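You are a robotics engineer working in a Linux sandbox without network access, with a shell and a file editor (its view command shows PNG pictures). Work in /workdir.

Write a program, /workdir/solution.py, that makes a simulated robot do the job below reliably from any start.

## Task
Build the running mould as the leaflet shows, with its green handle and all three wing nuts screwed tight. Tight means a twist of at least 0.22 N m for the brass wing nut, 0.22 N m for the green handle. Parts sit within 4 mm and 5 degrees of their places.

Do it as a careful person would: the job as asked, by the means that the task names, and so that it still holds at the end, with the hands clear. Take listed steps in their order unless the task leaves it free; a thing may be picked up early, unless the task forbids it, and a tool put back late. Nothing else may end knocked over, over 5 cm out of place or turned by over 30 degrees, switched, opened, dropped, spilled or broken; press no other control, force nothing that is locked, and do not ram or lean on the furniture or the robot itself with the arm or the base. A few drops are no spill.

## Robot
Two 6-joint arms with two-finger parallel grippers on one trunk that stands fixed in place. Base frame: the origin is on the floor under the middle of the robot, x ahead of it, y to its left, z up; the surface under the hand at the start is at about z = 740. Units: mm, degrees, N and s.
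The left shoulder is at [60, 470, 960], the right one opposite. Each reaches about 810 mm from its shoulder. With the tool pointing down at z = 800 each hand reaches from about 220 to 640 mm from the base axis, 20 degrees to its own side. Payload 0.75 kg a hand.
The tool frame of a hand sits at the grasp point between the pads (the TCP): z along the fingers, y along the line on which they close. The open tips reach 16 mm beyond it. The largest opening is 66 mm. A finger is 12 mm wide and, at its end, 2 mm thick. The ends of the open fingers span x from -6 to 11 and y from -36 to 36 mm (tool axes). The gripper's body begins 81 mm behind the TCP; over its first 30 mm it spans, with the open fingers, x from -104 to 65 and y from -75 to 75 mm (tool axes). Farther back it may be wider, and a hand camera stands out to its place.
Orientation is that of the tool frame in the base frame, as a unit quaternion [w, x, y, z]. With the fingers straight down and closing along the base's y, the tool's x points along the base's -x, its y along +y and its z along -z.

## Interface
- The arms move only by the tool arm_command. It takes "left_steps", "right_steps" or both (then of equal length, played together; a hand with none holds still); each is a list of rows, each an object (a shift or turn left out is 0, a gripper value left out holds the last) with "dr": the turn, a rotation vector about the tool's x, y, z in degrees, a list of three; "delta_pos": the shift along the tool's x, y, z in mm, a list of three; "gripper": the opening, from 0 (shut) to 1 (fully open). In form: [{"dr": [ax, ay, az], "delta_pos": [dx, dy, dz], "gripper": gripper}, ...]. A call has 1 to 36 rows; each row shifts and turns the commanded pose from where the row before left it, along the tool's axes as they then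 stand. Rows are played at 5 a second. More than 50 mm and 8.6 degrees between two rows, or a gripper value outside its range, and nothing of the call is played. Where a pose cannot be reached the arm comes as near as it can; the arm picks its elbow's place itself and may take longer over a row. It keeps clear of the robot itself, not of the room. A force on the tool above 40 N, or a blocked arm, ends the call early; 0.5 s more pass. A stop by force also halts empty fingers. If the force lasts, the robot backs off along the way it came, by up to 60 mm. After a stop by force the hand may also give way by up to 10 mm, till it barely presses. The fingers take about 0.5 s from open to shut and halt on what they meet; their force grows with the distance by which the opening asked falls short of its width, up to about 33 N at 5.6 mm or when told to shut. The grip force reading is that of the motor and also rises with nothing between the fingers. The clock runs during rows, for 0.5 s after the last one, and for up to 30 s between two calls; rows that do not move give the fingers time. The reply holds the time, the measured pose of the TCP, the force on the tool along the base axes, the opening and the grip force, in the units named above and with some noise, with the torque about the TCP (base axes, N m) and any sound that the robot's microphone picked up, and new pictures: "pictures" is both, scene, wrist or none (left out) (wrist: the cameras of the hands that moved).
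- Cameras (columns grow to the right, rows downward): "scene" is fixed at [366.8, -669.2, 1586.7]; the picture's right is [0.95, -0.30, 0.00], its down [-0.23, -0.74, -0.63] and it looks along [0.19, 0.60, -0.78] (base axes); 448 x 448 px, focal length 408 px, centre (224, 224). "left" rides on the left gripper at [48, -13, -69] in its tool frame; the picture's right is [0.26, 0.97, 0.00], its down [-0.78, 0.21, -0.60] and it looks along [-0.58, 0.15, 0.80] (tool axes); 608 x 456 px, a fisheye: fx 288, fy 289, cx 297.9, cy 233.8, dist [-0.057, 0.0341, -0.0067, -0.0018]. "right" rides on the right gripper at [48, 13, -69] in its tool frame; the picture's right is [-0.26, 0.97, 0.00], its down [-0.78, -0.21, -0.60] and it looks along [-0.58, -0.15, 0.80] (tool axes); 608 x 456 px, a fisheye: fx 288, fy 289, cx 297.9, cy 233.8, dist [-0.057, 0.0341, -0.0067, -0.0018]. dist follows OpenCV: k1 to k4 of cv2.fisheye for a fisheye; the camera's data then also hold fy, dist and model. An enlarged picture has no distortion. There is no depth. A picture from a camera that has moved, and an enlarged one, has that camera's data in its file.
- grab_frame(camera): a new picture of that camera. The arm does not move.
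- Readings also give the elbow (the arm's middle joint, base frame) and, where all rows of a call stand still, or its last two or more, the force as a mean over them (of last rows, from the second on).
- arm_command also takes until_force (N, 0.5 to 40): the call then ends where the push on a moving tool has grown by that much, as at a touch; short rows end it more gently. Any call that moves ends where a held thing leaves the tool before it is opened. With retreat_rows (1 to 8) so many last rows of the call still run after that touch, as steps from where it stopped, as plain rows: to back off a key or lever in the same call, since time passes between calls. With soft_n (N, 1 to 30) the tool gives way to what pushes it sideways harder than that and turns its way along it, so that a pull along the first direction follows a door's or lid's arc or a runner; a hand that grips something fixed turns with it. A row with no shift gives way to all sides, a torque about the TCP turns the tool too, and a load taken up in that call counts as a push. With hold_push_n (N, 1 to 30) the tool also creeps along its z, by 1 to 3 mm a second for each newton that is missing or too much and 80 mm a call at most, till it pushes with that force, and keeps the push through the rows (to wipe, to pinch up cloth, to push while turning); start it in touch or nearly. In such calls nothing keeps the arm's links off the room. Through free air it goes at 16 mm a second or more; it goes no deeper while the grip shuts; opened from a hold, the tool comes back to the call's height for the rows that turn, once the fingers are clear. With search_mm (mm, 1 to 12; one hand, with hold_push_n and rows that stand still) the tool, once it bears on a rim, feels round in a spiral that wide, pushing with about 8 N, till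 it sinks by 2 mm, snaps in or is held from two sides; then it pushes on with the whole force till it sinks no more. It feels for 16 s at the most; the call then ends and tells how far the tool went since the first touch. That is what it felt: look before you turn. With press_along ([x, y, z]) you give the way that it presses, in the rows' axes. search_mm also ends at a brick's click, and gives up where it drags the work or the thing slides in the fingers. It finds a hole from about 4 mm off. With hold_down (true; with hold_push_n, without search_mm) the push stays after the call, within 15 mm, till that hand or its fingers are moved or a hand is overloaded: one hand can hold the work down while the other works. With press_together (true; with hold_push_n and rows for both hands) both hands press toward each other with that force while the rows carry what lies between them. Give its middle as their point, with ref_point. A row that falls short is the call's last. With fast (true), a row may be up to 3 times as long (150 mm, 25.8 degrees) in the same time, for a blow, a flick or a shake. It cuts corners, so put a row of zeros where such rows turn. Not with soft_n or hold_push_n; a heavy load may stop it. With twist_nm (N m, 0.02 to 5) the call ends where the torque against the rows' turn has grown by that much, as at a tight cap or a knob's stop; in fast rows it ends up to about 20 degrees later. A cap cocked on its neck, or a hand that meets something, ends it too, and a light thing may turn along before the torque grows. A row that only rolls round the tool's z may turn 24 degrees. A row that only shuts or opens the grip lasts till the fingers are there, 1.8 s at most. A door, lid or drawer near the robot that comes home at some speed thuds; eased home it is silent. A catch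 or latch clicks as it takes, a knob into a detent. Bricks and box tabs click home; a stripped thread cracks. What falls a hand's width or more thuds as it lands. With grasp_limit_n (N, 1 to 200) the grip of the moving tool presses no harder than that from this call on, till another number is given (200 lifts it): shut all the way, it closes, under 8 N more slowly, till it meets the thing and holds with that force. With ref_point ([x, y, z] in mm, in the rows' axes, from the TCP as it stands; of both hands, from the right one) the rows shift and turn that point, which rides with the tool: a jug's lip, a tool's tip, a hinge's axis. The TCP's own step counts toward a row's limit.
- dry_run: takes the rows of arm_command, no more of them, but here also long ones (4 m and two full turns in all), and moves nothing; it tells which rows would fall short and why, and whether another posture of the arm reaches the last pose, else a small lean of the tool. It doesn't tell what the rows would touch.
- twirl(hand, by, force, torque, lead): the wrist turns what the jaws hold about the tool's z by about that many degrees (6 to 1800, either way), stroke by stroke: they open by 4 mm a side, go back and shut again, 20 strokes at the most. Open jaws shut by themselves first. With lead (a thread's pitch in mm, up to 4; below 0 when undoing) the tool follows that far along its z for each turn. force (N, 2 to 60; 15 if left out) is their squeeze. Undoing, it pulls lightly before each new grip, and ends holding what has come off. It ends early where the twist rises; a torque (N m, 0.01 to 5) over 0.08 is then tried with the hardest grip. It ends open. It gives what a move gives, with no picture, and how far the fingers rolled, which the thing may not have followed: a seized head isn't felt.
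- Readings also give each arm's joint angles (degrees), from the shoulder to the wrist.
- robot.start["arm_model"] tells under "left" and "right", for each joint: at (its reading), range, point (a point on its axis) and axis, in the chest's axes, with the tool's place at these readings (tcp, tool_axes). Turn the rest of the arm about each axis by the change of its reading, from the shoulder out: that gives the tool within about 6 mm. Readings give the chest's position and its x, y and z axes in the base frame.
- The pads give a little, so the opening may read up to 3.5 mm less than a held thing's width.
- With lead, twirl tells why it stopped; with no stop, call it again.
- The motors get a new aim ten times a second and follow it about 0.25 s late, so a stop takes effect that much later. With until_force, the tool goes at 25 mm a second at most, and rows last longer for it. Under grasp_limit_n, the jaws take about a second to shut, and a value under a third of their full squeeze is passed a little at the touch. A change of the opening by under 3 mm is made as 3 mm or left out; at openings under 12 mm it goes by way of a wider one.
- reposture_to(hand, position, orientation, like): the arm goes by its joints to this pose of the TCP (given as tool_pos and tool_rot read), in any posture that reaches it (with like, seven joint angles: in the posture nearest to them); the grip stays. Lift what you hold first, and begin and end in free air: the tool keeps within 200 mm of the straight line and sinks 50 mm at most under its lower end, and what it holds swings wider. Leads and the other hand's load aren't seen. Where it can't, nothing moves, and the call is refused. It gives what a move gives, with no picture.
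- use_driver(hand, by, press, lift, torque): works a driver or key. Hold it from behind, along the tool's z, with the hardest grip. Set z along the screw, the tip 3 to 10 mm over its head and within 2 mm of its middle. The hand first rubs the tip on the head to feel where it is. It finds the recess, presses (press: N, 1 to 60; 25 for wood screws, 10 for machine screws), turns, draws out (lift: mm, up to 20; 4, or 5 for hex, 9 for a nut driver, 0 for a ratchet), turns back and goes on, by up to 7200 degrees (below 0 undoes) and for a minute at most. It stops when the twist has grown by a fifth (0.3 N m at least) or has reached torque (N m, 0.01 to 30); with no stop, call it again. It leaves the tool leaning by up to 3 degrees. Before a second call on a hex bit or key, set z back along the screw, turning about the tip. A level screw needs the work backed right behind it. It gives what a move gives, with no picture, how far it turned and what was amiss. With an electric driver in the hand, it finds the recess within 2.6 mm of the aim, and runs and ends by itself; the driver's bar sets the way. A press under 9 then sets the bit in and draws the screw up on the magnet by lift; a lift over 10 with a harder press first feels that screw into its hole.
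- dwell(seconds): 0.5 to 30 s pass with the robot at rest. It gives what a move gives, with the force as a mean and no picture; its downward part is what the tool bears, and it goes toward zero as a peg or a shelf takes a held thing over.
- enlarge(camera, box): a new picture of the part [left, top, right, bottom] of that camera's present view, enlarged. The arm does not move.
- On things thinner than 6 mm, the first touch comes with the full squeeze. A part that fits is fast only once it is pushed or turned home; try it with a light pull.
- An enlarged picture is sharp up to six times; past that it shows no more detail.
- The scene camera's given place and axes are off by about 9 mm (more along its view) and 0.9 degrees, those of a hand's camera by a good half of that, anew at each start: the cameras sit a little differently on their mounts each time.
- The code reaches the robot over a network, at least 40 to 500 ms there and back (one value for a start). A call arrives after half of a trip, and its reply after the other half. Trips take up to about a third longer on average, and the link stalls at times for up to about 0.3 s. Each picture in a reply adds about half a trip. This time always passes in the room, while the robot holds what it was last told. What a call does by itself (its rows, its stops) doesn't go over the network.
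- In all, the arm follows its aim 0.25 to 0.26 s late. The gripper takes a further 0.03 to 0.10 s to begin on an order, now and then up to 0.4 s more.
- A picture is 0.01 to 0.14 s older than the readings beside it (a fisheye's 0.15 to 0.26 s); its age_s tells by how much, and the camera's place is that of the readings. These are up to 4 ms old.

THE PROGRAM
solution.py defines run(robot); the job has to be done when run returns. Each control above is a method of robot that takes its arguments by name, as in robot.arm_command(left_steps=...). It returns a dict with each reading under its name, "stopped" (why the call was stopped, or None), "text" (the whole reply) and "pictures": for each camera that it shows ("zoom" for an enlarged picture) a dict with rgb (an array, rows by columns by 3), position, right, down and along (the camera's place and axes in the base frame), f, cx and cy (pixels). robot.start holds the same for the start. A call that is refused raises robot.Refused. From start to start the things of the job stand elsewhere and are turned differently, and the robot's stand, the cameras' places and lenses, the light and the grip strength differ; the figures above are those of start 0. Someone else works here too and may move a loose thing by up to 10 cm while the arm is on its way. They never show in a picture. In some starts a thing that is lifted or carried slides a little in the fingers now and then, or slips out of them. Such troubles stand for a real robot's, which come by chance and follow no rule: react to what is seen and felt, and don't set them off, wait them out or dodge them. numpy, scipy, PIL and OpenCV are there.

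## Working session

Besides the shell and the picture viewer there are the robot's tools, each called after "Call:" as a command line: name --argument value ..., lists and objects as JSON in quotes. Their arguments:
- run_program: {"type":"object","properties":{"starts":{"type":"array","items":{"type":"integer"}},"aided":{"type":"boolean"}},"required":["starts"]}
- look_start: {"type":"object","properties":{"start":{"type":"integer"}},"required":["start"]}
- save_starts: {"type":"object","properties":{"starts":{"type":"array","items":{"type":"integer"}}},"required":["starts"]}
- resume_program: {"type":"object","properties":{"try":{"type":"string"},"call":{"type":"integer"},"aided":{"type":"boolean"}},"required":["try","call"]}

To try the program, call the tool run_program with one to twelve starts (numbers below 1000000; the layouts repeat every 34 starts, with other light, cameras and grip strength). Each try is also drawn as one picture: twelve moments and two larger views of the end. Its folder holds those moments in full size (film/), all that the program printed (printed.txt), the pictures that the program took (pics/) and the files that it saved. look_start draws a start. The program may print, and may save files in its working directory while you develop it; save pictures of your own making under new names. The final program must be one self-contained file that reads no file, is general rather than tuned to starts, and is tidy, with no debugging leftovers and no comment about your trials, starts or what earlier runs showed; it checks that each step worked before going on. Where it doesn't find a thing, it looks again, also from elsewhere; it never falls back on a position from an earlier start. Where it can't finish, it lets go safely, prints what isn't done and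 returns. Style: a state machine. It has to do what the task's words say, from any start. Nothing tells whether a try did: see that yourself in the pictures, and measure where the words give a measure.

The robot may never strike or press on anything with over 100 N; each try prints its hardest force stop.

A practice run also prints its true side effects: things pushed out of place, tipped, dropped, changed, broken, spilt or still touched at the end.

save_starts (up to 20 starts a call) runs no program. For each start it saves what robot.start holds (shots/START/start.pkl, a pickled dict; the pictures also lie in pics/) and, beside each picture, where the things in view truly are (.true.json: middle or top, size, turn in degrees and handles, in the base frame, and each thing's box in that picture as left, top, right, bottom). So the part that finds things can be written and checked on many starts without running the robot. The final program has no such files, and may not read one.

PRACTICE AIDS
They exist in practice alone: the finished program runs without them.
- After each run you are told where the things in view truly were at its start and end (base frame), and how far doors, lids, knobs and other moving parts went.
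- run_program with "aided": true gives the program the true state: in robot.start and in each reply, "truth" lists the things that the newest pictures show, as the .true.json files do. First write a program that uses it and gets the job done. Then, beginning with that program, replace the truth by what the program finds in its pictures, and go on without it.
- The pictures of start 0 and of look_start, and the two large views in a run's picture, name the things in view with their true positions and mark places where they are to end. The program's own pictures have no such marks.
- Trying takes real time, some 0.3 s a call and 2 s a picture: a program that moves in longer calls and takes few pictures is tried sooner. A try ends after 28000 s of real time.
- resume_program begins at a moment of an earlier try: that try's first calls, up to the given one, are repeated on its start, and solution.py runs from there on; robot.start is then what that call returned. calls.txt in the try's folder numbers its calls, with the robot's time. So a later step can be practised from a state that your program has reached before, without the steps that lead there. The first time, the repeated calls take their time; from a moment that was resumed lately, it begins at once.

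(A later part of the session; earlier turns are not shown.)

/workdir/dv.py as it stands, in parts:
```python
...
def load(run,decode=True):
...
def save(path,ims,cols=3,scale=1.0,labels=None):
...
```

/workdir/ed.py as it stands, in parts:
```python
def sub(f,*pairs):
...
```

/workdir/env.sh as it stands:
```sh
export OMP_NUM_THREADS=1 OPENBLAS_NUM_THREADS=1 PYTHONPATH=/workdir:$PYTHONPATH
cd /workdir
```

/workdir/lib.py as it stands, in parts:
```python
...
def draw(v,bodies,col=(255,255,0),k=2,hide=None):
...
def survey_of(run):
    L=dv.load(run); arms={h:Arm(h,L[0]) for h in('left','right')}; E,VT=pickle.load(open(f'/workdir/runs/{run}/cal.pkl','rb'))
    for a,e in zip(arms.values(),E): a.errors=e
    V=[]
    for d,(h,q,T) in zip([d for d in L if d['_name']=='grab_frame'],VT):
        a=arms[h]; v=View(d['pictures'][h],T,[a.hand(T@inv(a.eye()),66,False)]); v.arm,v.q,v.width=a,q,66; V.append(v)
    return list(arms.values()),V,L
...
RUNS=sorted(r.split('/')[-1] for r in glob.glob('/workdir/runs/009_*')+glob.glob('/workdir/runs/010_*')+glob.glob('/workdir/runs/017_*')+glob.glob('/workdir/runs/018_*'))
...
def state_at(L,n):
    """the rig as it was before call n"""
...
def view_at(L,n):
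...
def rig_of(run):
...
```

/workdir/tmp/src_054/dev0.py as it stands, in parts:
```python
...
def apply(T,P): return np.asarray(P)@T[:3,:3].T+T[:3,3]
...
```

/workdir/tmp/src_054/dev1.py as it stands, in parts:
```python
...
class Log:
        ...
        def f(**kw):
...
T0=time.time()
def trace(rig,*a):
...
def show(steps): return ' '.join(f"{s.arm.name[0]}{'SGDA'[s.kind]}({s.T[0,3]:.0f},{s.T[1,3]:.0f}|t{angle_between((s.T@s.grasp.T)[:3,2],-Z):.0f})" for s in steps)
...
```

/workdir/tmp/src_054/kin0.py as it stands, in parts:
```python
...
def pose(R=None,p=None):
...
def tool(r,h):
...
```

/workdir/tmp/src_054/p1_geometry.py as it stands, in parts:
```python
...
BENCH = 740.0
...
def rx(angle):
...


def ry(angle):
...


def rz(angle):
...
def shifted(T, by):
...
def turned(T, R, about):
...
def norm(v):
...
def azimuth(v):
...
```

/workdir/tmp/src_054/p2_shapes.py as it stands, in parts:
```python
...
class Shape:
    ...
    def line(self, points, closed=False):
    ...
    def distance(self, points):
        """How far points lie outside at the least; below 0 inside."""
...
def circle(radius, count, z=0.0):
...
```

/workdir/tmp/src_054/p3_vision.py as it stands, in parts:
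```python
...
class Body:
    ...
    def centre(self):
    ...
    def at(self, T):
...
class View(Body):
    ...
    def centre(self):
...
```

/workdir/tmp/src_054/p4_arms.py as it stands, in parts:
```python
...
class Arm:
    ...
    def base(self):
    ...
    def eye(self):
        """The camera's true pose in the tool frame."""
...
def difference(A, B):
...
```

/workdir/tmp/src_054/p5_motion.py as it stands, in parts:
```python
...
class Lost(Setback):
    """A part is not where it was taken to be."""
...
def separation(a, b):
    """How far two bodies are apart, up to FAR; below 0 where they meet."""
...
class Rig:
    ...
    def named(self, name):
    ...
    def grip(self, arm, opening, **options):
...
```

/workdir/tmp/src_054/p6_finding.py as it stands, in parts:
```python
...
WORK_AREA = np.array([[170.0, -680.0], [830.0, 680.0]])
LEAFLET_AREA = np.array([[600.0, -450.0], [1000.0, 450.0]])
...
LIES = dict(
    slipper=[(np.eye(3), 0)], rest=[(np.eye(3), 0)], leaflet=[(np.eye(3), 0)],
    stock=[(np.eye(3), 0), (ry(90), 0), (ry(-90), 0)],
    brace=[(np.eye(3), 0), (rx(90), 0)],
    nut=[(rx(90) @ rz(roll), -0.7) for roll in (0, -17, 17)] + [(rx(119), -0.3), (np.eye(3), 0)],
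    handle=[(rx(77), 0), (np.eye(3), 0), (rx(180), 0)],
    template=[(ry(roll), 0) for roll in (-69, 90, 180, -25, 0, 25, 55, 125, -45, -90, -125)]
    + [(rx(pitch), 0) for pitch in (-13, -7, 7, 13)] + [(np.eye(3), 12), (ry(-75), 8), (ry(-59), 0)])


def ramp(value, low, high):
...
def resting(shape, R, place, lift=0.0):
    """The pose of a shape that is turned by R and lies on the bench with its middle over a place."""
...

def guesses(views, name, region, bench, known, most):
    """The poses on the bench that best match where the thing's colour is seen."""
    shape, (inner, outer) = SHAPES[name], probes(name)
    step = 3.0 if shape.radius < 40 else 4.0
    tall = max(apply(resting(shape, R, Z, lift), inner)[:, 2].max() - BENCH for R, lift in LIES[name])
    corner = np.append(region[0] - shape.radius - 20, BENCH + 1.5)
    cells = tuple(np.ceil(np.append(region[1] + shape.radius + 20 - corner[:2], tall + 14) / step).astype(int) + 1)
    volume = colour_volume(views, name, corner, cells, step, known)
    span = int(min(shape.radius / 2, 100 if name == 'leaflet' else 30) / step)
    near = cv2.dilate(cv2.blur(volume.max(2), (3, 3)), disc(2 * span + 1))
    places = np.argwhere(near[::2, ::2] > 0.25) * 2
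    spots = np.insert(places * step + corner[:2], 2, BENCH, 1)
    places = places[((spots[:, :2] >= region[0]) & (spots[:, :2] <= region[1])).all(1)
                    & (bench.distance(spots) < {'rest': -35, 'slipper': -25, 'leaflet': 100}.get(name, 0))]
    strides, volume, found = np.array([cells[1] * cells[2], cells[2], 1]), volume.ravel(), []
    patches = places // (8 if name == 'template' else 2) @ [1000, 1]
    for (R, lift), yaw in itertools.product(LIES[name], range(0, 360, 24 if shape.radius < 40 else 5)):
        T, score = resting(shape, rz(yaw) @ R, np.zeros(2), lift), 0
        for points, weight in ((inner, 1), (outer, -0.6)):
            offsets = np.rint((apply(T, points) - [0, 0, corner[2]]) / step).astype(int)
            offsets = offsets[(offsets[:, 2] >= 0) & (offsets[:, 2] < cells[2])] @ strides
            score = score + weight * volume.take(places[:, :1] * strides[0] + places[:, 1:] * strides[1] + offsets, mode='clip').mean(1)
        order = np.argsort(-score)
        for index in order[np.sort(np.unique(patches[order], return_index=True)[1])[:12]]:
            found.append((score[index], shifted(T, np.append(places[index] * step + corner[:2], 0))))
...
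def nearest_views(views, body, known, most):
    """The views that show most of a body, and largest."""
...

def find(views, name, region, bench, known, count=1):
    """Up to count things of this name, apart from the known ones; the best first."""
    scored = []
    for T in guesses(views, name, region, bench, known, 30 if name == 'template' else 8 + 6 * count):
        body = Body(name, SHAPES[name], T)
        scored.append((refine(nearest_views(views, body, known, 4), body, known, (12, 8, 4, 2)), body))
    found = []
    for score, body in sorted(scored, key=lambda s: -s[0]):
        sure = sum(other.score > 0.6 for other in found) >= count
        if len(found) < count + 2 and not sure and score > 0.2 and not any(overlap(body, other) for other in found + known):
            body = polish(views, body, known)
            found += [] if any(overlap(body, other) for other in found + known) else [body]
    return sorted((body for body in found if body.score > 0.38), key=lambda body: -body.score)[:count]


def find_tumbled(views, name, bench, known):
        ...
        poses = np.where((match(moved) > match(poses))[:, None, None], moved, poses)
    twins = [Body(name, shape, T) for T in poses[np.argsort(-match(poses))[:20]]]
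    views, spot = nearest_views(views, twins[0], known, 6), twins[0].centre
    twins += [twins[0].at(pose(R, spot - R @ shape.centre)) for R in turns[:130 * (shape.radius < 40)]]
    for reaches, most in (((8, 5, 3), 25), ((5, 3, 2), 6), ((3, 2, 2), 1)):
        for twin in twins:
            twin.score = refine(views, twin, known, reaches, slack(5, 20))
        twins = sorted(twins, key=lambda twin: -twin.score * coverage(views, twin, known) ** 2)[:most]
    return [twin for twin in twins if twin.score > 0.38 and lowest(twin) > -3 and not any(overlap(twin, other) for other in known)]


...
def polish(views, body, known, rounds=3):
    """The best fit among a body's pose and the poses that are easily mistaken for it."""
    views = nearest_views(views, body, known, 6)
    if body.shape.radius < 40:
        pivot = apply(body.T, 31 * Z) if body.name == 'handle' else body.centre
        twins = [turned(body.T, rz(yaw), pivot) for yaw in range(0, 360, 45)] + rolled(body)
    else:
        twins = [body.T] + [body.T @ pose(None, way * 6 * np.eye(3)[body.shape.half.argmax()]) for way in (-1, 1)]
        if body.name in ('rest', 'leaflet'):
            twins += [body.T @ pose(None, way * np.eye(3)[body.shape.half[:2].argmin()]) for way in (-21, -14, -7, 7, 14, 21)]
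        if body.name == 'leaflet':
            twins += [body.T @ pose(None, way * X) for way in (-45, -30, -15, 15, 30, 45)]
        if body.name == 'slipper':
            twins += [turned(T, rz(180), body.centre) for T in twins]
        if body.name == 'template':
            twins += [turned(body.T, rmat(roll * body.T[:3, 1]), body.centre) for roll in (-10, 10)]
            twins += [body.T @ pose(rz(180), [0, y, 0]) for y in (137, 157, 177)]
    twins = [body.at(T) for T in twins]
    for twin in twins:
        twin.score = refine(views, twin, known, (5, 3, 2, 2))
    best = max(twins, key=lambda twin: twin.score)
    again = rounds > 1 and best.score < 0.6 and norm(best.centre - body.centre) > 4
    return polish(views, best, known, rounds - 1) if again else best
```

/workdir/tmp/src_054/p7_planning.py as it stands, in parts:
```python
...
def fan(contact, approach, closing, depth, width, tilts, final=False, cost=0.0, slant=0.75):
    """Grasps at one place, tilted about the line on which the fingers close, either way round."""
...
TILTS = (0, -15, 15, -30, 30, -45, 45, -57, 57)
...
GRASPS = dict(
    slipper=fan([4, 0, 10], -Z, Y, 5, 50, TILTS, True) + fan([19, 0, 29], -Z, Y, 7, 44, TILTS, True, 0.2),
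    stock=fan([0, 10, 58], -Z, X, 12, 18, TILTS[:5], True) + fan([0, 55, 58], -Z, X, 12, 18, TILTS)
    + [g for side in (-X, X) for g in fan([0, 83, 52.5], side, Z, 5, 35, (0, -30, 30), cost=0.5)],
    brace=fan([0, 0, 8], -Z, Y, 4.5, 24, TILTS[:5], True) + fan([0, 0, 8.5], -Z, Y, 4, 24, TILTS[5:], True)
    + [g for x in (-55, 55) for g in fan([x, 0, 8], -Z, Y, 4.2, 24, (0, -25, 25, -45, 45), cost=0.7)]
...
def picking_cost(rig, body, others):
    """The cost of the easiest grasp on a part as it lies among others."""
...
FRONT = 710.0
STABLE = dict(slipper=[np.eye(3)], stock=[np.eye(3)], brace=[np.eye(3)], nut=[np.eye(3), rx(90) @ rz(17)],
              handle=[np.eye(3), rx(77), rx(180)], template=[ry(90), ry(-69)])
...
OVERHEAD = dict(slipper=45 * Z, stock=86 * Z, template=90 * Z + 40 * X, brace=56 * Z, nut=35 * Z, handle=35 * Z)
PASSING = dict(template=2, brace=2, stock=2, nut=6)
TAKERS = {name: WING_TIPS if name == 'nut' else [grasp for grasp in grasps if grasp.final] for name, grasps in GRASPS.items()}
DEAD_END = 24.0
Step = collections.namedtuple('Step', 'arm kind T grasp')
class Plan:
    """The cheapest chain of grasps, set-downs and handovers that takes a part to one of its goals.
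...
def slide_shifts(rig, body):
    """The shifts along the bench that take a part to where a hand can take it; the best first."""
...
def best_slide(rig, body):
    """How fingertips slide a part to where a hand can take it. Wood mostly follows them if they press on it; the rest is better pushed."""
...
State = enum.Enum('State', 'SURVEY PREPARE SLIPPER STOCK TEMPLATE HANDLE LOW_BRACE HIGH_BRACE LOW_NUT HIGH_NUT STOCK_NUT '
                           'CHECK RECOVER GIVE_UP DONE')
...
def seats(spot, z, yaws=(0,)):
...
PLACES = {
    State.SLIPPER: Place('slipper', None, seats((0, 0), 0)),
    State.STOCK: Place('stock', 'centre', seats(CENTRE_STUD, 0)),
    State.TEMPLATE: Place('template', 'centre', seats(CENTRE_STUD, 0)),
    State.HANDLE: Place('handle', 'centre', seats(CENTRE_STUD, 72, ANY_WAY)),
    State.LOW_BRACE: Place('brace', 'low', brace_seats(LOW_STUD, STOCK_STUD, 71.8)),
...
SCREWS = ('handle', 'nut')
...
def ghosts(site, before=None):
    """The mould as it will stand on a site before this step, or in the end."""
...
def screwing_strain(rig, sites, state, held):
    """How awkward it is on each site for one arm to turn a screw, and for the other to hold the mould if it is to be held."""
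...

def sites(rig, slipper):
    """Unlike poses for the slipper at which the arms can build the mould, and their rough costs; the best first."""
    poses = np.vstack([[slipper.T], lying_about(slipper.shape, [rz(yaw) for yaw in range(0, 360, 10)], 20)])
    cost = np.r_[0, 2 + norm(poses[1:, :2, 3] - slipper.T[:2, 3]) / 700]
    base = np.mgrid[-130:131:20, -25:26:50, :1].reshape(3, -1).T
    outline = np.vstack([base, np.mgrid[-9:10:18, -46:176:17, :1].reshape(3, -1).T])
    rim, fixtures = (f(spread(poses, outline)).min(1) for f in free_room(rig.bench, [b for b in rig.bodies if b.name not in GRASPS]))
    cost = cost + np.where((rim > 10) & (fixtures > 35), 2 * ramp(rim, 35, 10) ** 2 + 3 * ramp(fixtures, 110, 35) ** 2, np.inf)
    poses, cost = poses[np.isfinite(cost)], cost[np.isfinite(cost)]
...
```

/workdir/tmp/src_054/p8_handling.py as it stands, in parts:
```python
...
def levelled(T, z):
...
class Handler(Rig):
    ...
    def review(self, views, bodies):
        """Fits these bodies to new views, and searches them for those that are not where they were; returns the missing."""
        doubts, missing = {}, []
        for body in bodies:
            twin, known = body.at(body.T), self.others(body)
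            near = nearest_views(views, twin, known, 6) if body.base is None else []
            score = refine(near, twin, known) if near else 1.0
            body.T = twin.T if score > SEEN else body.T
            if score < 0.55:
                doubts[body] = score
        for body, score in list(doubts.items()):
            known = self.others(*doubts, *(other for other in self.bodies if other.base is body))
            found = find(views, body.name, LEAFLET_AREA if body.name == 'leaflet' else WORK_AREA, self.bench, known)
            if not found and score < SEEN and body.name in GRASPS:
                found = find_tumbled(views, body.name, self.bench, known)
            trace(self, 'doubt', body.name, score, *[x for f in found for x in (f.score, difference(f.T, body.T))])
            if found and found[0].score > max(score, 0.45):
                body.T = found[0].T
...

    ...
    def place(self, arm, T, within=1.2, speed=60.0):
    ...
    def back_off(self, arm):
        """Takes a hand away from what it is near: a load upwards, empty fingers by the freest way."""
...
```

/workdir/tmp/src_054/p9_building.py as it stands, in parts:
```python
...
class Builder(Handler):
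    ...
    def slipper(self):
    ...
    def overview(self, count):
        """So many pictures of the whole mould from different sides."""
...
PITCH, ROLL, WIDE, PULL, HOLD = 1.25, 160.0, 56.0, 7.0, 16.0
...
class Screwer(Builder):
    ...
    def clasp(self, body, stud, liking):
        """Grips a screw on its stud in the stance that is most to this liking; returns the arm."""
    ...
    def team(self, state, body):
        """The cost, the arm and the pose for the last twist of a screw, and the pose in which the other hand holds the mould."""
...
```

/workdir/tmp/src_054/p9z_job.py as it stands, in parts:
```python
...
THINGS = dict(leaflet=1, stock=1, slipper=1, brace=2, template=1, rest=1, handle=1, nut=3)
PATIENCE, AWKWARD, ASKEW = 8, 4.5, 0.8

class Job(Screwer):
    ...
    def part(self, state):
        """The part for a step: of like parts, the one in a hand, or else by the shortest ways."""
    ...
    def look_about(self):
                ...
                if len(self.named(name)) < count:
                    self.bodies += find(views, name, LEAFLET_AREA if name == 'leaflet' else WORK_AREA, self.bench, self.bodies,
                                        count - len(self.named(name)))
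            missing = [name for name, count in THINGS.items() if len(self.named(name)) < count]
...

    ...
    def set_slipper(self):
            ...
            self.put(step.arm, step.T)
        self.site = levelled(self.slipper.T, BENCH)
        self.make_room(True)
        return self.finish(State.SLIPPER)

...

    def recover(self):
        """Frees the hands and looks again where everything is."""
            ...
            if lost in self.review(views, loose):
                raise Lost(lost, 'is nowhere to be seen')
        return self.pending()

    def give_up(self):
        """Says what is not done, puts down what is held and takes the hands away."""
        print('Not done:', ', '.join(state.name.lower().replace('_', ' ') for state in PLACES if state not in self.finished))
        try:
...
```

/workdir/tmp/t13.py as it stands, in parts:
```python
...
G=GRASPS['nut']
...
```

```bash
. /workdir/env.sh; cd /workdir; cat ed.py mk.py tsim.py tall.sh; cat src/p1_geometry.py | grep -n "^def \|^class \|^[A-Z]" ; sed -n 1,75p src/p3_vision.py | grep -n "class \|def "; grep -n "class Body" -A42 src/p*.py | cut -d- -f3- | head -60
```

```text
def sub(f,*pairs):
    f='/workdir/src/'+f if '/' not in f else f
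    import glob; f=glob.glob(f+'*')[0] if not f.endswith('.py') else f
    s=open(f).read()
    for a,b in zip(pairs[::2],pairs[1::2]):
        assert s.count(a)==1,(f,a,s.count(a)); s=s.replace(a,b)
    open(f,'w').write(s)
def between(f,a,b,new):
    import glob; f=glob.glob('/workdir/src/'+f+'*')[0]
    s=open(f).read(); i=s.index(a); j=s.index(b,i) if b else len(s); open(f,'w').write(s[:i]+new+s[j:])
"""python mk.py exp.py RUN CALL : builds solution.py that resumes with the state after that call"""
from lib import *
exp,run,call=sys.argv[1],sys.argv[2],int(sys.argv[3])
L=dv.load(run,False)
nxt=[d for d in L if d['_n']==call+1 and d.get('_before')]
if nxt: st=nxt[0]['_before']
if nxt and nxt[0]['_name']=='arm_command':
    rig=thaw(st,Log.__new__(Log))
    for a in rig.arms:
        if a.name+'_steps' in nxt[0]['_kw'] and not a.was[2]: a.aim,a.sent=a.was[:2]
    st=freeze(rig)
if nxt and int(run[:3])<25 and call!=70:
    rig=thaw(st,Log.__new__(Log)); base=[r for r in RUNS if r.split('_')[1]==run.split('_')[1]][0]
    for a,e in zip(rig.arms,pickle.load(open(f'runs/{base}/cal.pkl','rb'))[0]): a.errors=e
    st=freeze(rig)
if call==70 or not nxt:
    assert call==70
    rig=rig_of(run)
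    st=freeze(rig)
src=''.join(open(f).read() for f in sorted(glob.glob('src/p[1-9]*.py')))+open('src/dev1.py').read()
open('solution.py','w').write(src+f'CALL={call}\nSTATE={base64.b64encode(st)!r}\n'+''.join(open(f).read() for f in exp.split(',')))
print(len(st),'bytes of state')
"""kinematic dry run of the planning on the surveyed layouts"""
from lib import *
class Sim(Job):
    def pick(s,arm,body,grasp): arm.load,arm.hold,arm.grasp=body,inv(grasp.T),grasp; s.log+='p'
    def put(s,arm,T): arm.load.T=T; arm.load=None; s.log+='d'
    def hand_over(s,giver,T,taker,grasp): b=giver.load; b.T=T; giver.load=None; taker.load,taker.hold,taker.grasp=b,inv(grasp.T),grasp; s.log+='H'
    def bring(s,body,goals,costs=0.0,ghosts=(),aside=False):
        P=Plan(s,body,goals,costs,ghosts,aside)
        if not P.steps: s.slide(body); P=Plan(s,body,goals,costs,ghosts,aside)
        s.log+=f' {body.name[:2]}{"~" if aside else ""}{P.total:.0f}'
        if V: print(body.name,aside,round(P.total,1),show(P.steps))
        if not P.steps: raise Stuck(body)
        step=P.steps[-1]; s.log+=''.join('p-dH'[x.kind] for x in P.steps[:-1]).replace('dp','d').replace('HH','H')[1:]
        step.arm.load,step.arm.hold,step.arm.grasp=body,inv(step.grasp.T),step.grasp
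        return step
    def put(s,arm,T): arm.load.T=T; arm.load=None
    def lower(s,arm,state,way): b=arm.load; arm.load=None; s.mount(b,s.seats(state)[way]); s.log+=arm.name[0]
    def start_thread(s,state,b): arm=s.bring(b,s.seats(state)).arm; stud=PLACES[state].stud; arm.load=None; s.mount(b,pose(rz(s.random.uniform(0,360)),s.stud(stud)-7*Z)); s.log+=arm.name[0]
    def slide(s,body):
        w=best_slide(s,body)
        if not w: raise Stuck(body)
        c=picking_cost(s,body,s.others(body)); body.T=shifted(body.T,w[2]); s.failures[body]+=1; s.log+=f' {"PRESS" if w[3] else "PUSH"}-{body.name[:2]}({c:.1f}>{picking_cost(s,body,s.others(body)):.1f},{norm(w[2]):.0f})'
    def run_down(s,*a): pass
    def wrench(s,state,body,depth=0,undo=False):
        c,arm,T,prop=s.team(state,body); s.log+=f"[{c:.1f}]"; return [1,1]
    def clamp(s,h): s.wrench(State.HANDLE,h)
V='-v' in sys.argv
def trace(rig,*a):
    if a[0]=='site?': rig.log+=f'<{a[1][0]:.0f},{a[1][1]:.0f},{a[2]:.0f}:{a[3]:.0f}+{a[4]:.0f}>'
for run in RUNS:
    n=int(run.split('start')[1])
    if not eval(sys.argv[1]): continue
    t=time.time(); rig=rig_of(run); rig.__class__=Sim; rig.__dict__.update(site=None,trouble=None,parts={},finished={State.SURVEY},setbacks=collections.Counter(),log='')
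    for a in rig.arms: a.push=0.0
    try:
        rig.prepare(); rig.set_slipper(); rig.log+=' |'
        for st,p in PLACES.items():
            if p.stud: (rig.screw_on if p.part in SCREWS else rig.put_on)(st)
    except Setback as e:
        rig.log+=f' !!! {e}'
        if p.part=='nut':
            b=rig.part(st); P=Plan(rig,b,rig.seats(st)); print(st,b.T[:3,3],b.T[2,2],rig.seats(st)[0,:3,3])
            for k in (0,1): print(k,[f'{P.cost[k,P.kind==kind].min():.1f}' for kind in range(4)],len(P.checked), [round(float(tightness(rig.arms[k],T@GRASPS['nut'][0].T,58,rig.others(b))),1) for T in rig.seats(st)])
    print(n,f'{time.time()-t:.0f}s',rig.site[:2,3].round(),round(azimuth(rig.site[:3,0])),rig.log,flush=True)
. /workdir/env.sh
(timeout 1500 python tsim.py "n%2==0 and ${1:-True}" > tmp/s1 2>&1 & timeout 1500 python tsim.py "n%2==1 and ${1:-True}" > tmp/s2 2>&1; wait); cat tmp/s1 tmp/s2 | sort -n
3:The program calibrates both arms on the bench's texture, finds the parts by fitting their
5:Lengths are in mm and angles in degrees; poses are 4 x 4 matrices in the base frame.
20:BENCH = 740.0
21:X, Y, Z = np.eye(3)
26:def rx(angle):
31:def ry(angle):
36:def rz(angle):
41:def rmat(vector):
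45:def rvec(R):
49:def pose(R=None, p=None):
58:def inv(T):
62:def apply(T, points):
66:def spread(poses, points):
71:def shifted(T, by):
77:def turned(T, R, about):
81:def blend(A, B, share):
86:def norm(v):
90:def unit(v):
95:def angle_between(a, b):
99:def azimuth(v):
103:def gap(A, B):
108:def swing(a, b):
113:def frame(z, y, p):
3:class Body:
6:    def __init__(self, name, shape, T):
10:    def T(self):
14:    def T(self, T):
17:    def mount(self, base):
22:    def centre(self):
25:    def at(self, T):
29:class View(Body):
32:    def __init__(self, picture, T, blinds=()):
42:    def centre(self):
45:    def _stretch(self, angle):
49:    def project(self, points):
57:    def rays(self, pixels):
68:    def ground(self, pixels, z=BENCH):
72:    def shows(self, pixels, margin=3):
src/p3_vision.py:3:class Body:
    """A shape at a pose; once it is mounted, it moves with its base."""

    def __init__(self, name, shape, T):
        self.name, self.shape, self.base, self.seat = name, shape, None, T

    @property
    def T(self):
        return self.seat if self.base is None else self.base.T @ self.seat

    @T.setter
    def T(self, T):
        self.seat = T if self.base is None else inv(self.base.T) @ T

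    def mount(self, base):
        T, self.base = self.T, base
        self.T = T

    @property
    def centre(self):
        return apply(self.T, self.shape.centre)

    def at(self, T):
        return Body(self.name, self.shape, T)


class View(Body):
    """A picture, the pose of its camera, and the parts of the robot that may be in its way."""

    def __init__(self, picture, T, blinds=()):
        super().__init__('camera', CAMERA, T)
        self.rgb, self.blinds = picture['rgb'], list(blinds)
        self.focal = np.array([picture['f'], picture.get('fy', picture['f'])])
        self.middle = np.array([picture['cx'], picture['cy']]) - 0.5
        self.lens = picture.get('dist')
        self.size = np.array(self.rgb.shape[1::-1])
        self.cache = {}

    @property
    def centre(self):
        return self.T[:3, 3]

    def _stretch(self, angle):
```

```bash
. /workdir/env.sh; cd /workdir; cat > tmp/e.py <<'E'
import sys; sys.path.insert(0,'/workdir')
from ed import *
sub('p6',
"""    + [(rx(pitch), 0) for pitch in (-13, -7, 7, 13)] + [(np.eye(3), 12), (ry(-75), 8), (ry(-59), 0)])
""","""    + [(rx(pitch), 0) for pitch in (-13, -7, 7, 13)] + [(np.eye(3), 12), (ry(-75), 8), (ry(-59), 0)])
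FALLEN = dict(slipper=[(rx(94.5), 0), (rx(-94.5), 0)])
""",
"def guesses(views, name, region, bench, known, most):\n    \"\"\"The poses on the bench that best match where the thing's colour is seen.\"\"\"",
"def guesses(views, name, lies, region, bench, known, most):\n    \"\"\"The poses on the bench, in one of these lies, that best match where the thing's colour is seen.\"\"\"",
"- BENCH for R, lift in LIES[name])","- BENCH for R, lift in lies)",
"itertools.product(LIES[name], range","itertools.product(lies, range",
'''def find(views, name, region, bench, known, count=1):
    """Up to count things of this name, apart from the known ones; the best first."""
    scored = []
    for T in guesses(views, name, region, bench, known, 30 if name == 'template' else 8 + 6 * count):''',
'''def find(views, name, bench, known, count=1, fallen=False):
    """Up to count things of this name, apart from the known ones; the best first."""
    scored, lies, region = [], LIES[name] + fallen * FALLEN.get(name, []), LEAFLET_AREA if name == 'leaflet' else WORK_AREA
    for T in guesses(views, name, lies, region, bench, known, 30 if name == 'template' else 8 + 6 * count):''',
"twins += [turned(T, rz(180), body.centre) for T in twins]","twins += [T @ pose(rz(180)) for T in twins]")
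sub('p8',"found = find(views, body.name, LEAFLET_AREA if body.name == 'leaflet' else WORK_AREA, self.bench, known)","found = find(views, body.name, self.bench, known, fallen=True)")
sub('p9z',"""find(views, name, LEAFLET_AREA if name == 'leaflet' else WORK_AREA, self.bench, self.bodies,
                                        count - len(self.named(name)))""","find(views, name, self.bench, self.bodies, count - len(self.named(name)))",
"""                raise Lost(lost, 'is nowhere to be seen')
""","""                raise Lost(lost, 'is nowhere to be seen')
            if not any(body.base for body in self.bodies):
                self.finished.discard(State.SLIPPER)
            elif State.HANDLE in self.finished and lost in loose and (isinstance(self.trouble, Stuck) or self.failures[lost] > 2):
                self.draw_away(lost)
""",
'''    def recover(self):''','''    def draw_away(self, body):
        """Draws the mould by its handle away from a part that it bars the way to."""
        screws = [state for state, place in PLACES.items() if place.part in SCREWS and state not in self.finished]
        by = mould_shift(self, body, screws) if not body.base else None
        trace(self, 'draw away', by)
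        if by is not None:
            arm = self.clasp(self.parts[State.HANDLE], 'centre', lambda T: -T[:3, 0] @ self.slipper.T[:3, 1])
            self.line(arm, shifted(arm.tool(), by), 25)
            self.slipper.T = shifted(self.slipper.T, by)
            self.grip(arm, WIDE)
            self.back_off(arm)
            self.overview(2)
            self.site = levelled(self.slipper.T, BENCH)
            self.reserved, self.failures[body] = ghosts(self.site), 0

    def recover(self):''',
"            self.site = levelled(self.slipper.T, BENCH)\n            self.reserved","            self.site = levelled(self.slipper.T, BENCH)\n            self.reserved")
sub('p7',
"""    slipper=fan([4, 0, 10], -Z, Y, 5, 50, TILTS, True) + fan([19, 0, 29], -Z, Y, 7, 44, TILTS, True, 0.2),
""","""    slipper=fan([4, 0, 10], -Z, Y, 5, 50, TILTS, True) + fan([19, 0, 29], -Z, Y, 7, 44, TILTS, True, 0.2)
    + fan([-19, 0, 29], -Z, Y, 7, 44, TILTS, True, 1.5)
    + [g for x, side in itertools.product((-16, 16), (-1, 1)) for g in fan([x, 16 * side, 19.75], -side * Y, Z, 4, 39.5, TILTS[:7], cost=1 - x / 50)],
""",
"PASSING = dict(template=2, brace=2, stock=2, nut=6)","PASSING = dict(template=2, brace=2, stock=2, nut=6, slipper=6)",
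'''def sites(rig, slipper):''','''def mould_shift(rig, body, screws):
    """The shift of the mould along the bench that best lays a part open and leaves these screws within reach; None if none helps."""
    mould = [part for part in rig.bodies if part.base or part.name == 'slipper']
    others, shifts = rig.others(*mould), np.vstack([circle(length, 16) for length in (35, 60, 85, 110)])
    poses = np.array([shifted(mould[0].base.T if mould[0].base else mould[0].T, by) for by in shifts])
    costs = norm(shifts) / 100 + screwing_strain(rig, poses, State.HANDLE, False) / 2
    costs += sum(screwing_strain(rig, poses, state, True) for state in screws)

    def moved(by):
        return [part.at(shifted(part.T, by)) for part in mould]

    def apart(by):
        return np.array([min(separation(part, other) for part in moved(by)) for other in others])

    def picking(by):
        return sum((2 if other is body else 1) * min(picking_cost(rig, other, moved(by) + rig.others(other, *mould)), DEAD_END)
                   for other in others if other.name in GRASPS)

    if picking_cost(rig, body, rig.others(body)) < AWKWARD:
        return None
    best, needed = (costs.min() + picking(0), None), np.minimum(apart(0) - 1, 10)
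    for cost, by, T in sorted(zip(costs, shifts, poses), key=lambda option: option[0]):
        feet = apply(T, [[-130, -25, 1], [-130, 25, 1], [130, -25, 1], [130, 25, 1], [0, 175, 1], [0, -46, 1]])
        if cost < best[0] and rig.bench.distance(feet).max() < -10 and all((apart(share * by) > needed).all() for share in (0.25, 0.5, 0.75, 1)):
            best = min(best, (cost + picking(by), by), key=lambda option: option[0])
    return best[1]


def sites(rig, slipper):''',
"DEAD_END = 24.0","AWKWARD, DEAD_END = 4.5, 24.0",
"    poses = np.array([shifted(mould[0].base.T if mould[0].base else mould[0].T, by) for by in shifts])","    poses = np.array([shifted(rig.slipper.T, by) for by in shifts])",
"mould = [part for part in rig.bodies if part.base or part.name == 'slipper']","mould = [rig.slipper] + [part for part in rig.bodies if part.base]")
sub('p9z',"PATIENCE, AWKWARD, ASKEW = 8, 4.5, 0.8","PATIENCE, ASKEW = 8, 0.8")
E
python tmp/e.py; cat > t_a.py <<'E'
from lib import *
L=dv.load('054_start42',False); rig=state_at(L,1586); rig.robot=Log.__new__(Log)
nut=rig.parts[State.HIGH_NUT]
t=time.time(); by=mould_shift(rig,nut,[State.HIGH_NUT,State.STOCK_NUT]); print(by,time.time()-t)
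rig.slipper.T=shifted(rig.slipper.T,by); rig.reserved=ghosts(rig.slipper.T)
P=Plan(rig,nut,rig.seats(State.HIGH_NUT)); print(P.total,show(P.steps))
for st in (State.HIGH_NUT,State.STOCK_NUT): print([round(rig.team(st,nut.at(rig.seats(st)[k]))[0],1) for k in range(6)])
L=dv.load('054_start56'); rig=state_at(L,248); rig.robot=Log.__new__(Log)
print(rig.slipper.T)
t=time.time(); P=Plan(rig,rig.slipper,[rig.site]); print(P.total,show(P.steps),[GRASPS['slipper'].index(s.grasp) for s in P.steps],time.time()-t)
V=[view_at(L,d['_n'])[0] for d in L if d['_name']=='grab_frame' and 88<d['_n']<=168]
t=time.time(); f=find(V,'slipper',rig.bench,rig.others(rig.slipper),fallen=True); print(f[0].score,difference(f[0].T,rig.slipper.T),time.time()-t)
E
timeout 500 python t_a.py
```

```text
[42.43 42.43  0.  ] 12.596061944961548
2.047621611505747 lS(301,-23|t1) lG(448,193|t0)
[np.float64(0.1), np.float64(0.1), np.float64(0.1), np.float64(0.1), np.float64(0.0), np.float64(0.1)]
[np.float64(1.6), np.float64(1.6), np.float64(1.6), np.float64(0.6), np.float64(0.7), np.float64(1.6)]
[[  -0.01   -0.06    1.    340.43]
 [  -1.      0.     -0.01 -182.84]
 [   0.     -1.     -0.06  765.35]
 [   0.      0.      0.      1.  ]]
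14.91540305313167 lS(340,-183|t45) lA(351,80|t32) rA(351,80|t68) rG(320,-60|t15) [65, 65, 22, 22] 6.873742580413818
0.7099898643532708 [ -0.16  -0.48   0.63 179.55  -1.2  -12.08] 5.007900238037109
```

```bash
. /workdir/env.sh; cd /workdir; cat > t_a.py <<'E'
from lib import *
L=dv.load('054_start56'); rig=state_at(L,80); print(rig.slipper.T[:3,0]); rig=state_at(L,248); rig.robot=Log.__new__(Log)
V=[view_at(L,d['_n'])[0] for d in L if d['_name']=='grab_frame' and 88<d['_n']<=168]
f=find(V,'slipper',rig.bench,rig.others(rig.slipper),fallen=True); print(f[0].T)
W=nearest_views(V,f[0],rig.others(rig.slipper),2)
dv.save('tmp/a.png',[draw(v,[b],k=1.3) for v in W for b in (f[0],rig.slipper)],2,0.8,['new','old']*2)
E
timeout 500 python t_a.py
```

```text
[-0.08  1.    0.  ]
[[   0.01    0.07    1.    340.27]
 [   1.      0.     -0.01 -183.33]
 [  -0.      1.     -0.07  765.98]
 [   0.      0.      0.      1.  ]]
```

View /workdir/tmp/a.png

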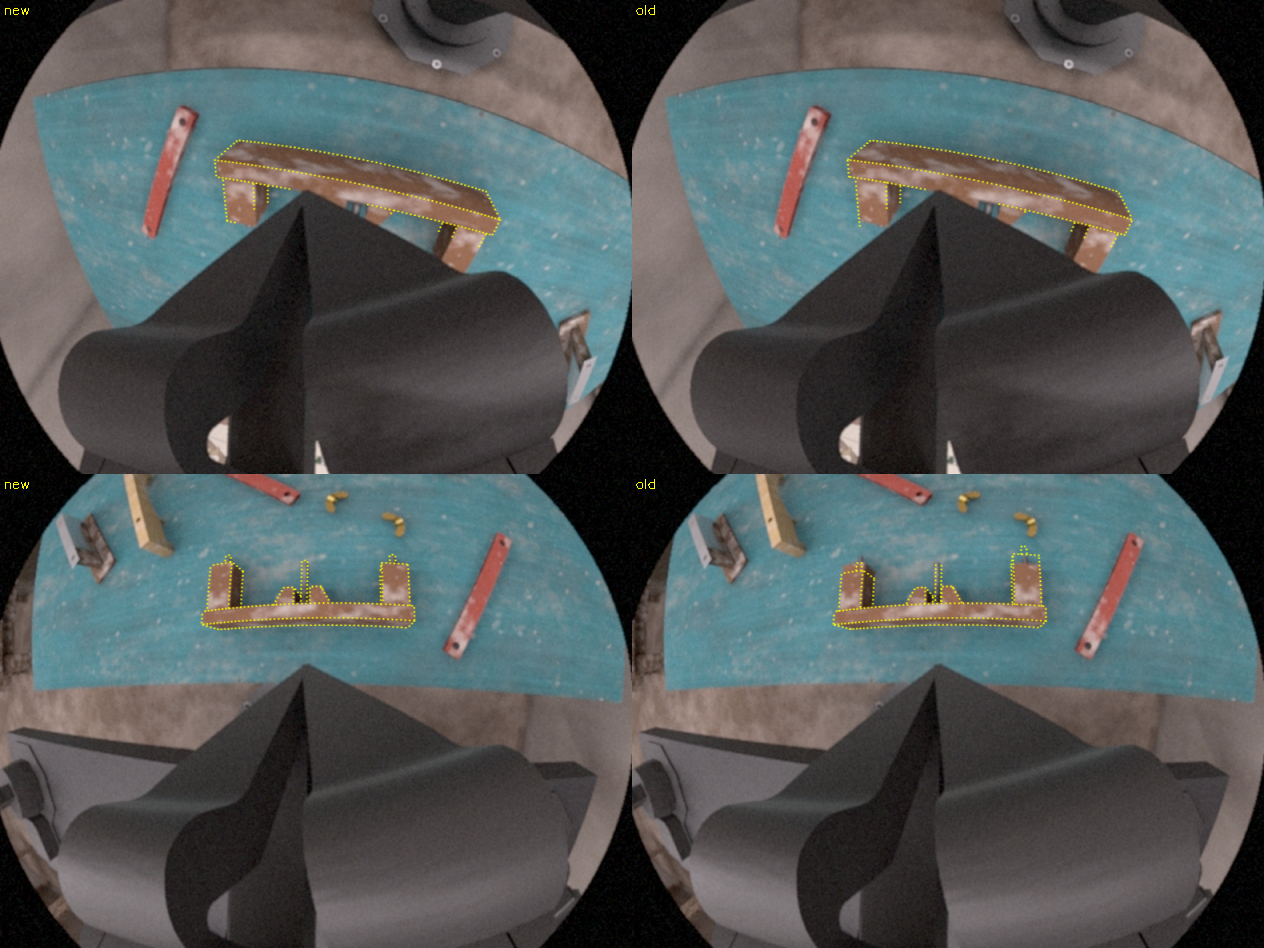

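```bash
. /workdir/env.sh; cd /workdir; cat > tmp/e.py <<'E'
import sys; sys.path.insert(0,'/workdir')
from ed import *
sub('p6',"""    return [twin for twin in twins if twin.score > 0.38""","""    twins = [polish(views, twin, known) for twin in twins] if shape.radius > 40 else twins
    return [twin for twin in twins if twin.score > 0.38""")
E
python tmp/e.py; cat > t_f.py <<'E'
"""plans for fallen parts"""
from lib import *
name=sys.argv[1]; rnd=np.random.default_rng(1); out=[]
for run in RUNS[int(sys.argv[2])::3]:
    rig=rig_of(run); rig.__class__=Job
    for a in rig.arms: a.push=0.0
    site=sites(rig,rig.slipper)[0][0]; b=rig.named(name)[0]; T0=b.T
    rig.reserved=ghosts(site)
    if name!='slipper':
        rig.slipper.T=site; rig.bodies=[o for o in rig.bodies if o in (b,rig.slipper) or o.name not in GRASPS or min(separation(o,g) for g in rig.reserved[:2])>20]
    for k in range(2):
        for _ in range(200):
            R=rz(azimuth(T0[:3,0])+rnd.normal()*20)@(rx(94.5*(-1)**k) if name=='slipper' else ry(90*(-1)**k))
            b.T=resting(b.shape,R,apply(T0,b.shape.centre)+rnd.uniform(-80,80,3))
            if min(separation(b,o) for o in rig.others(b))>0 and rig.bench.distance(apply(b.T,b.shape.corners)+2*Z).max()<0: break
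        P=Plan(rig,b,[site] if name=='slipper' else rig.seats(State.STOCK))
        print(run[9:],b.centre[:2].round(),round(float(P.total),1),show(P.steps) or ('slide' if best_slide(rig,b) else 'STUCK'),flush=True)
E
(timeout 560 python t_f.py slipper 0 > tmp/f1 2>&1 & timeout 560 python t_f.py stock 1 > tmp/f2 2>&1; wait); cut -c1-140 tmp/f1 tmp/f2
```

```text
0 [532.  64.] 14.5 lS(564,104|t16) lA(331,83|t34) rA(331,83|t61) rG(340,-80|t15)
0 [469.  52.] 14.5 lS(430,18|t16) lA(356,-22|t38) rA(356,-22|t60) rG(340,-80|t15)
3 [431. -12.] 15.5 lS(386,12|t16) lA(387,65|t70) rA(387,65|t37) rG(340,-80|t15)
3 [369. -28.] 15.1 rS(419,-39|t5) rA(412,-54|t49) lA(412,-54|t43) lG(340,-80|t30)
6 [502.   3.] 14.5 lS(529,46|t16) lA(331,83|t34) rA(331,83|t61) rG(340,-60|t15)
6 [573.  12.] 14.7 lS(522,8|t45) lA(351,80|t32) rA(351,80|t68) rG(340,-60|t15)
9 [555. 116.] 20.8 lS(504,121|t16) lA(387,65|t70) rA(387,65|t31) rD(460,-400|t30) rD(460,-400|t15) rG(380,80|t15)
9 [524. 132.] 15.4 lS(567,105|t5) lA(387,-1|t72) rA(387,-1|t21) rG(380,80|t15)
12 [520.  92.] 14.1 lS(521,144|t16) lA(331,83|t34) rA(331,83|t61) rG(300,80|t15)
12 [440. 114.] 14.1 lS(450,64|t16) lA(403,56|t63) rA(403,56|t34) rG(300,80|t15)
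15 [504. 109.] 15.0 lS(453,103|t5) lA(331,83|t29) rA(331,83|t61) rG(300,80|t15)
15 [526. 169.] 15.0 lS(573,189|t5) lA(387,-1|t72) rA(387,-1|t21) rG(300,80|t15)
18 [462.  27.] 14.2 lS(512,14|t16) lA(331,83|t34) rA(331,83|t61) rG(340,-80|t15)
18 [466.   3.] 14.2 lS(415,4|t16) lA(403,56|t63) rA(403,56|t34) rG(340,-80|t15)
21 [ 535. -103.] 15.3 rS(573,-137|t16) rA(465,-25|t55) lA(465,-25|t43) lG(320,-80|t30)
21 [618. -33.] 16.1 rS(568,-25|t45) rA(269,-24|t22) lA(269,-24|t89) lG(320,-80|t30)
24 [473. 116.] 17.0 lS(514,146|t30) lA(397,42|t23) rA(397,42|t67) rG(320,0|t0)
24 [464.  27.] 17.0 lS(430,-11|t30) lA(403,56|t64) rA(403,56|t27) rG(320,0|t0)
27 [453.  81.] 15.2 rS(460,30|t30) rA(438,5|t34) lA(438,5|t71) lG(380,80|t30)
27 [481.  65.] 16.9 lS(503,111|t5) lA(387,-1|t72) rA(387,-1|t21) rG(380,80|t15)
30 [336.  81.] 15.0 lS(387,85|t16) lA(387,65|t70) rA(387,65|t31) rG(420,40|t30)
30 [361. -10.] 15.0 rS(311,-2|t5) rA(299,-30|t31) lA(299,-30|t62) lG(420,40|t15)
33 [446.   7.] 15.4 rS(402,-19|t45) rA(322,4|t62) lA(322,4|t20) lG(340,-80|t15)
33 [456. -20.] 15.5 lS(506,-12|t30) lA(414,22|t35) rA(414,22|t63) rG(340,-80|t15)
1 [600. 167.] inf slide
1 [515. 276.] 9.6 lS(502,201|t0) lA(430,28|t25) rA(430,28|t72) rD(260,-64|t15) lD(260,-64|t0) lG(308,121|t0)
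4 [471. 212.] inf STUCK
4 [466. 227.] inf STUCK
7 [485.  70.] inf slide
7 [494. 179.] 5.9 lS(424,150|t0) lA(431,-18|t74) rA(431,-18|t27) rG(368,-63|t15)
10 [414. 107.] inf slide
10 [437. 167.] 5.9 lS(370,130|t0) lA(430,28|t25) rA(430,28|t72) rG(368,-63|t15)
13 [507. 140.] 9.1 lS(474,209|t0) lA(353,-14|t36) rA(353,-14|t68) rD(324,-40|t15) lD(324,-40|t0) lG(355,134|t0)
13 [574. 165.] inf slide
16 [484. 278.] 5.9 lS(446,344|t0) lA(405,76|t55) rA(405,76|t46) rG(348,-81|t15)
16 [551. 288.] 6.3 lS(491,242|t0) lA(430,28|t25) rA(430,28|t72) rG(348,-81|t15)
19 [352. 150.] 8.6 lS(281,179|t0) lA(295,-37|t43) rA(295,-37|t48) rG(384,33|t15)
19 [426. 227.] 8.7 lS(389,160|t0) lA(435,42|t53) rA(435,42|t37) rG(384,33|t15)
22 [643. 118.] inf slide
22 [622.  55.] inf slide
25 [458. 216.] 7.0 lS(407,273|t0) lA(366,42|t36) rA(366,42|t58) rG(364,-33|t15)
25 [570.  82.] inf slide
28 [535.  73.] inf STUCK
28 [517.  68.] inf STUCK
31 [393. 429.] 7.5 lS(325,464|t0) lA(312,83|t62) rA(312,83|t37) rG(348,81|t30)
31 [461. 408.] 7.5 lS(410,351|t0) lA(431,-18|t74) rA(431,-18|t17) rG(348,81|t30)
```

```bash
. /workdir/env.sh; cd /workdir; cat > tmp/e.py <<'E'
import sys; sys.path.insert(0,'/workdir')
from ed import *
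sub('p7',"""    + [g for side in (-X, X) for g in fan([0, 83, 52.5], side, Z, 5, 35, (0, -30, 30), cost=0.5)],
""","""    + [g for side, (y, foot, cost) in itertools.product((-X, X), ((83, 35, 0.5), (64, 33.6, 0.8), (6, 18, 1.5)))
       for g in fan([0, y, 35 + foot / 2], side, Z, 5, 70 - foot, TILTS[:7], cost=cost)],
""")
E
python tmp/e.py; cat >> t_f.py <<'E'
        if not P.steps:
            print('   ',[(o.name,round(separation(b,o))) for o in rig.others(b) if separation(b,o)<39],'pick',picking_cost(rig,b,rig.others(b)),picking_cost(rig,b,[]),[f'{P.cost[k,P.kind==kind].min():.1f}' for kind in range(4) for k in (0,1)],len(P.checked),len(slide_shifts(rig,b)))
E
(timeout 560 python t_f.py stock 0 > tmp/f1 2>&1 & timeout 560 python t_f.py stock 1 > tmp/f2 2>&1; wait); cat tmp/f1 tmp/f2| grep -A1 inf | cut -c1-170; cat tmp/f1 tmp/f2 | grep -c "G("
```

```text
3 [578.  72.] inf slide
    [('brace', 37)] pick 1.3897387123373086 1.3897387123373086 ['1.4', 'inf', '0.7', '0.0', '0.0', '0.0', '0.0', '0.0'] 11 15
3 [559. 117.] 7.5 lS(485,97|t15) lA(431,-18|t65) rA(431,-18|t27) rG(348,-81|t15)
6 [662. 247.] inf STUCK
    [('leaflet', 36), ('template', 37), ('rest', 0)] pick 1.6950854585510189 1.6950854585510189 ['1.7', 'inf', '0.2', '0.0', '0.0', '0.0', '0.0', '0.0'] 7 0
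6 [643. 259.] 8.5 lS(574,227|t15) lA(299,80|t59) rA(299,80|t39) rG(348,-61|t15)
--
4 [471. 212.] inf STUCK
    [('slipper', 7), ('brace', 32), ('rest', 3)] pick 1.955042200481491 0.5179989348537409 ['2.0', 'inf', '0.3', 'inf', '0.0', '0.0', '0.0', '0.0'] 38 0
4 [466. 227.] 19.1 lS(396,196|t15) lA(430,3|t38) rA(430,3|t49) rD(340,-216|t30) lD(340,-216|t30) lD(312,391|t30) lD(312,391|t0) lG(395,86|t0)
--
10 [414. 107.] inf slide
    [('slipper', 18)] pick 1.8144297238513762 0.5168964559855024 ['1.8', 'inf', '0.2', '0.0', '0.0', '0.0', '0.0', '0.0'] 32 19
10 [437. 167.] 5.8 lS(370,130|t15) lA(430,28|t22) rA(430,28|t68) rG(368,-63|t0)
--
22 [643. 118.] inf slide
    [('rest', 26)] pick 1.7573626407969636 1.700073767758476 ['1.8', 'inf', '0.2', '0.0', '0.0', '0.0', '0.0', '0.0'] 5 12
22 [622.  55.] inf slide
    [('brace', 18)] pick inf inf ['inf', 'inf', '0.2', '0.0', '0.0', '0.0', '0.0', '0.0'] 0 17
25 [458. 216.] 5.8 lS(407,273|t15) lA(380,40|t36) rA(380,40|t54) rG(364,-33|t0)
--
28 [535.  73.] inf STUCK
    [('leaflet', 20), ('slipper', 25)] pick 1.6993403447300668 1.11109945154698 ['1.7', 'inf', '0.2', '0.0', '0.0', '0.0', '0.0', '0.0'] 14 0
28 [517.  68.] 7.4 lS(443,49|t15) lA(431,-18|t65) rA(431,-18|t27) rG(328,-63|t15)
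39
```

```bash
. /workdir/env.sh; cd /workdir; cat > tmp/e.py <<'E'
import sys; sys.path.insert(0,'/workdir')
from ed import *
sub('p7',"stock=[np.eye(3)], brace","stock=[np.eye(3), ry(90), ry(-90)], brace")
E
python tmp/e.py
(timeout 560 python t_f.py stock 0 > tmp/f1 2>&1 & timeout 560 python t_f.py stock 1 > tmp/f2 2>&1; wait); cat tmp/f1 tmp/f2| grep -A1 "inf [sS]" | cut -c1-170; cat tmp/f1 tmp/f2 | grep -c "G("; sed -n 1,60p src/p4_arms.py; ls runs | grep "^025"; sed -n 108,116p runs/025_start0/calls.txt
```

```text
22 [622.  55.] inf slide
    [('brace', 18)] pick inf inf ['inf', 'inf', '0.2', '0.0', '0.0', '0.0', '0.0', '0.0'] 0 17
45
# ---------------------------------------------------------------- arms

LIMITS = np.array([[-170, 170], [-100, 70], [4, 172], [-172, 172], [5, 124], [-172, 172]], float)
FRICTION, LOAD_FRICTION = np.array([0.26, 0.13, 0.13, 0.08, 0.07, 0.29]), 0.48
SOFTNESS = np.array([0, 0.107, 0.099, 0.4, 0.29, 0])
MASSES = dict(slipper=0.22, stock=0.12, template=0.1, brace=0.04, nut=0.015, handle=0.02)
ERROR_SIZES = np.array([2.5] * 6 + [1.5, 1.5, 3, 0.5, 0.5] + [5] * 3 + [0.5] * 3)
UPPER_ARM, FOREARM, HAND = np.array([59.55, 0, 300]), 300.0, 199.7
OPEN, TIP, PAD_X, OUTREACH = 66.0, 16.0, 3.0, 70.0


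def picture_pose(picture):
    axes = np.array([picture['right'], picture['down'], picture['along']]).T
    return pose(Rotation.from_matrix(axes).as_matrix(), picture['position'])


class Arm:
    """An arm's readings, what it was told, and the errors that lie between its readings and the room."""

    def __init__(self, name, start):
        self.name, self.side = name, 1 if name == 'right' else -1
        self.shoulder = np.array([60.0, -470 * self.side, 960])
        self.errors = np.zeros(len(ERROR_SIZES))
        self.picture = start['pictures'][name]
        self.mount = inv(self.reported(start)) @ picture_pose(self.picture)
        self.read(start)
        self.opening, self.adrift, self.observed, self.push = OPEN, True, False, 0.0
        self.load = self.hold = self.grasp = self.sureness = self.illusion = None
        self.told(self.aim_for(self.q))

    def reported(self, reply):
        w, x, y, z = reply[self.name + '_tool_rot']
        return pose(Rotation.from_quat([x, y, z, w]).as_matrix(), reply[self.name + '_tool_pos'])

    def read(self, reply):
        self.q = self.fused(np.delete(np.array(reply[self.name + '_joint angles'], float), 2), self.reported(reply))
        self.width, self.twist = reply[self.name + '_width'], reply[self.name + '_wrist_torque'][2]

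    def fused(self, q, T):
        """Joint angles that agree best with these angles and this reported pose."""
        axes, points, reached = self.chain(q)
        J = np.vstack([np.radians(np.cross(axes, reached[:3, 3] - points)).T, axes.T])
        miss = np.r_[T[:3, 3] - reached[:3, 3], rvec(T[:3, :3] @ reached[:3, :3].T)]
        weight = np.repeat([0.1, 0.035], 3) ** -2.0
        return q + np.linalg.solve(J.T @ (J * weight[:, None]) + np.eye(6) / 0.03 ** 2, J.T @ (weight * miss))

    def chain(self, q):
        """The joints' axes, a point on each, and the tool's pose, as the robot reckons them."""
        waist = rz(self.side * q[0])
        elbow = self.shoulder + waist @ ry(q[1]) @ UPPER_ARM
        forearm = waist @ ry(q[1] + q[2])
        wrist = elbow + forearm[:, 2] * FOREARM
        rolled = forearm @ rz(self.side * q[3])
        R = rolled @ ry(q[4]) @ rz(self.side * q[5])
        axes = [self.side * Z, waist[:, 1], waist[:, 1], self.side * forearm[:, 2], rolled[:, 1], self.side * R[:, 2]]
        return np.array(axes), np.array([self.shoulder] * 2 + [elbow] + [wrist] * 3), pose(R, wrist + R[:, 2] * HAND)

    def aim_for(self, q, way=0):
        """The aim that brings the soft joints to a posture against weight and friction, each moving this way."""
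        axes, points, T = self.chain(q)
025_start0
108 202.9 s arm_command
109 204.7 s arm_command
110 205.7 s arm_command
111 205.9 s grab_frame
112 209.1 s arm_command
```

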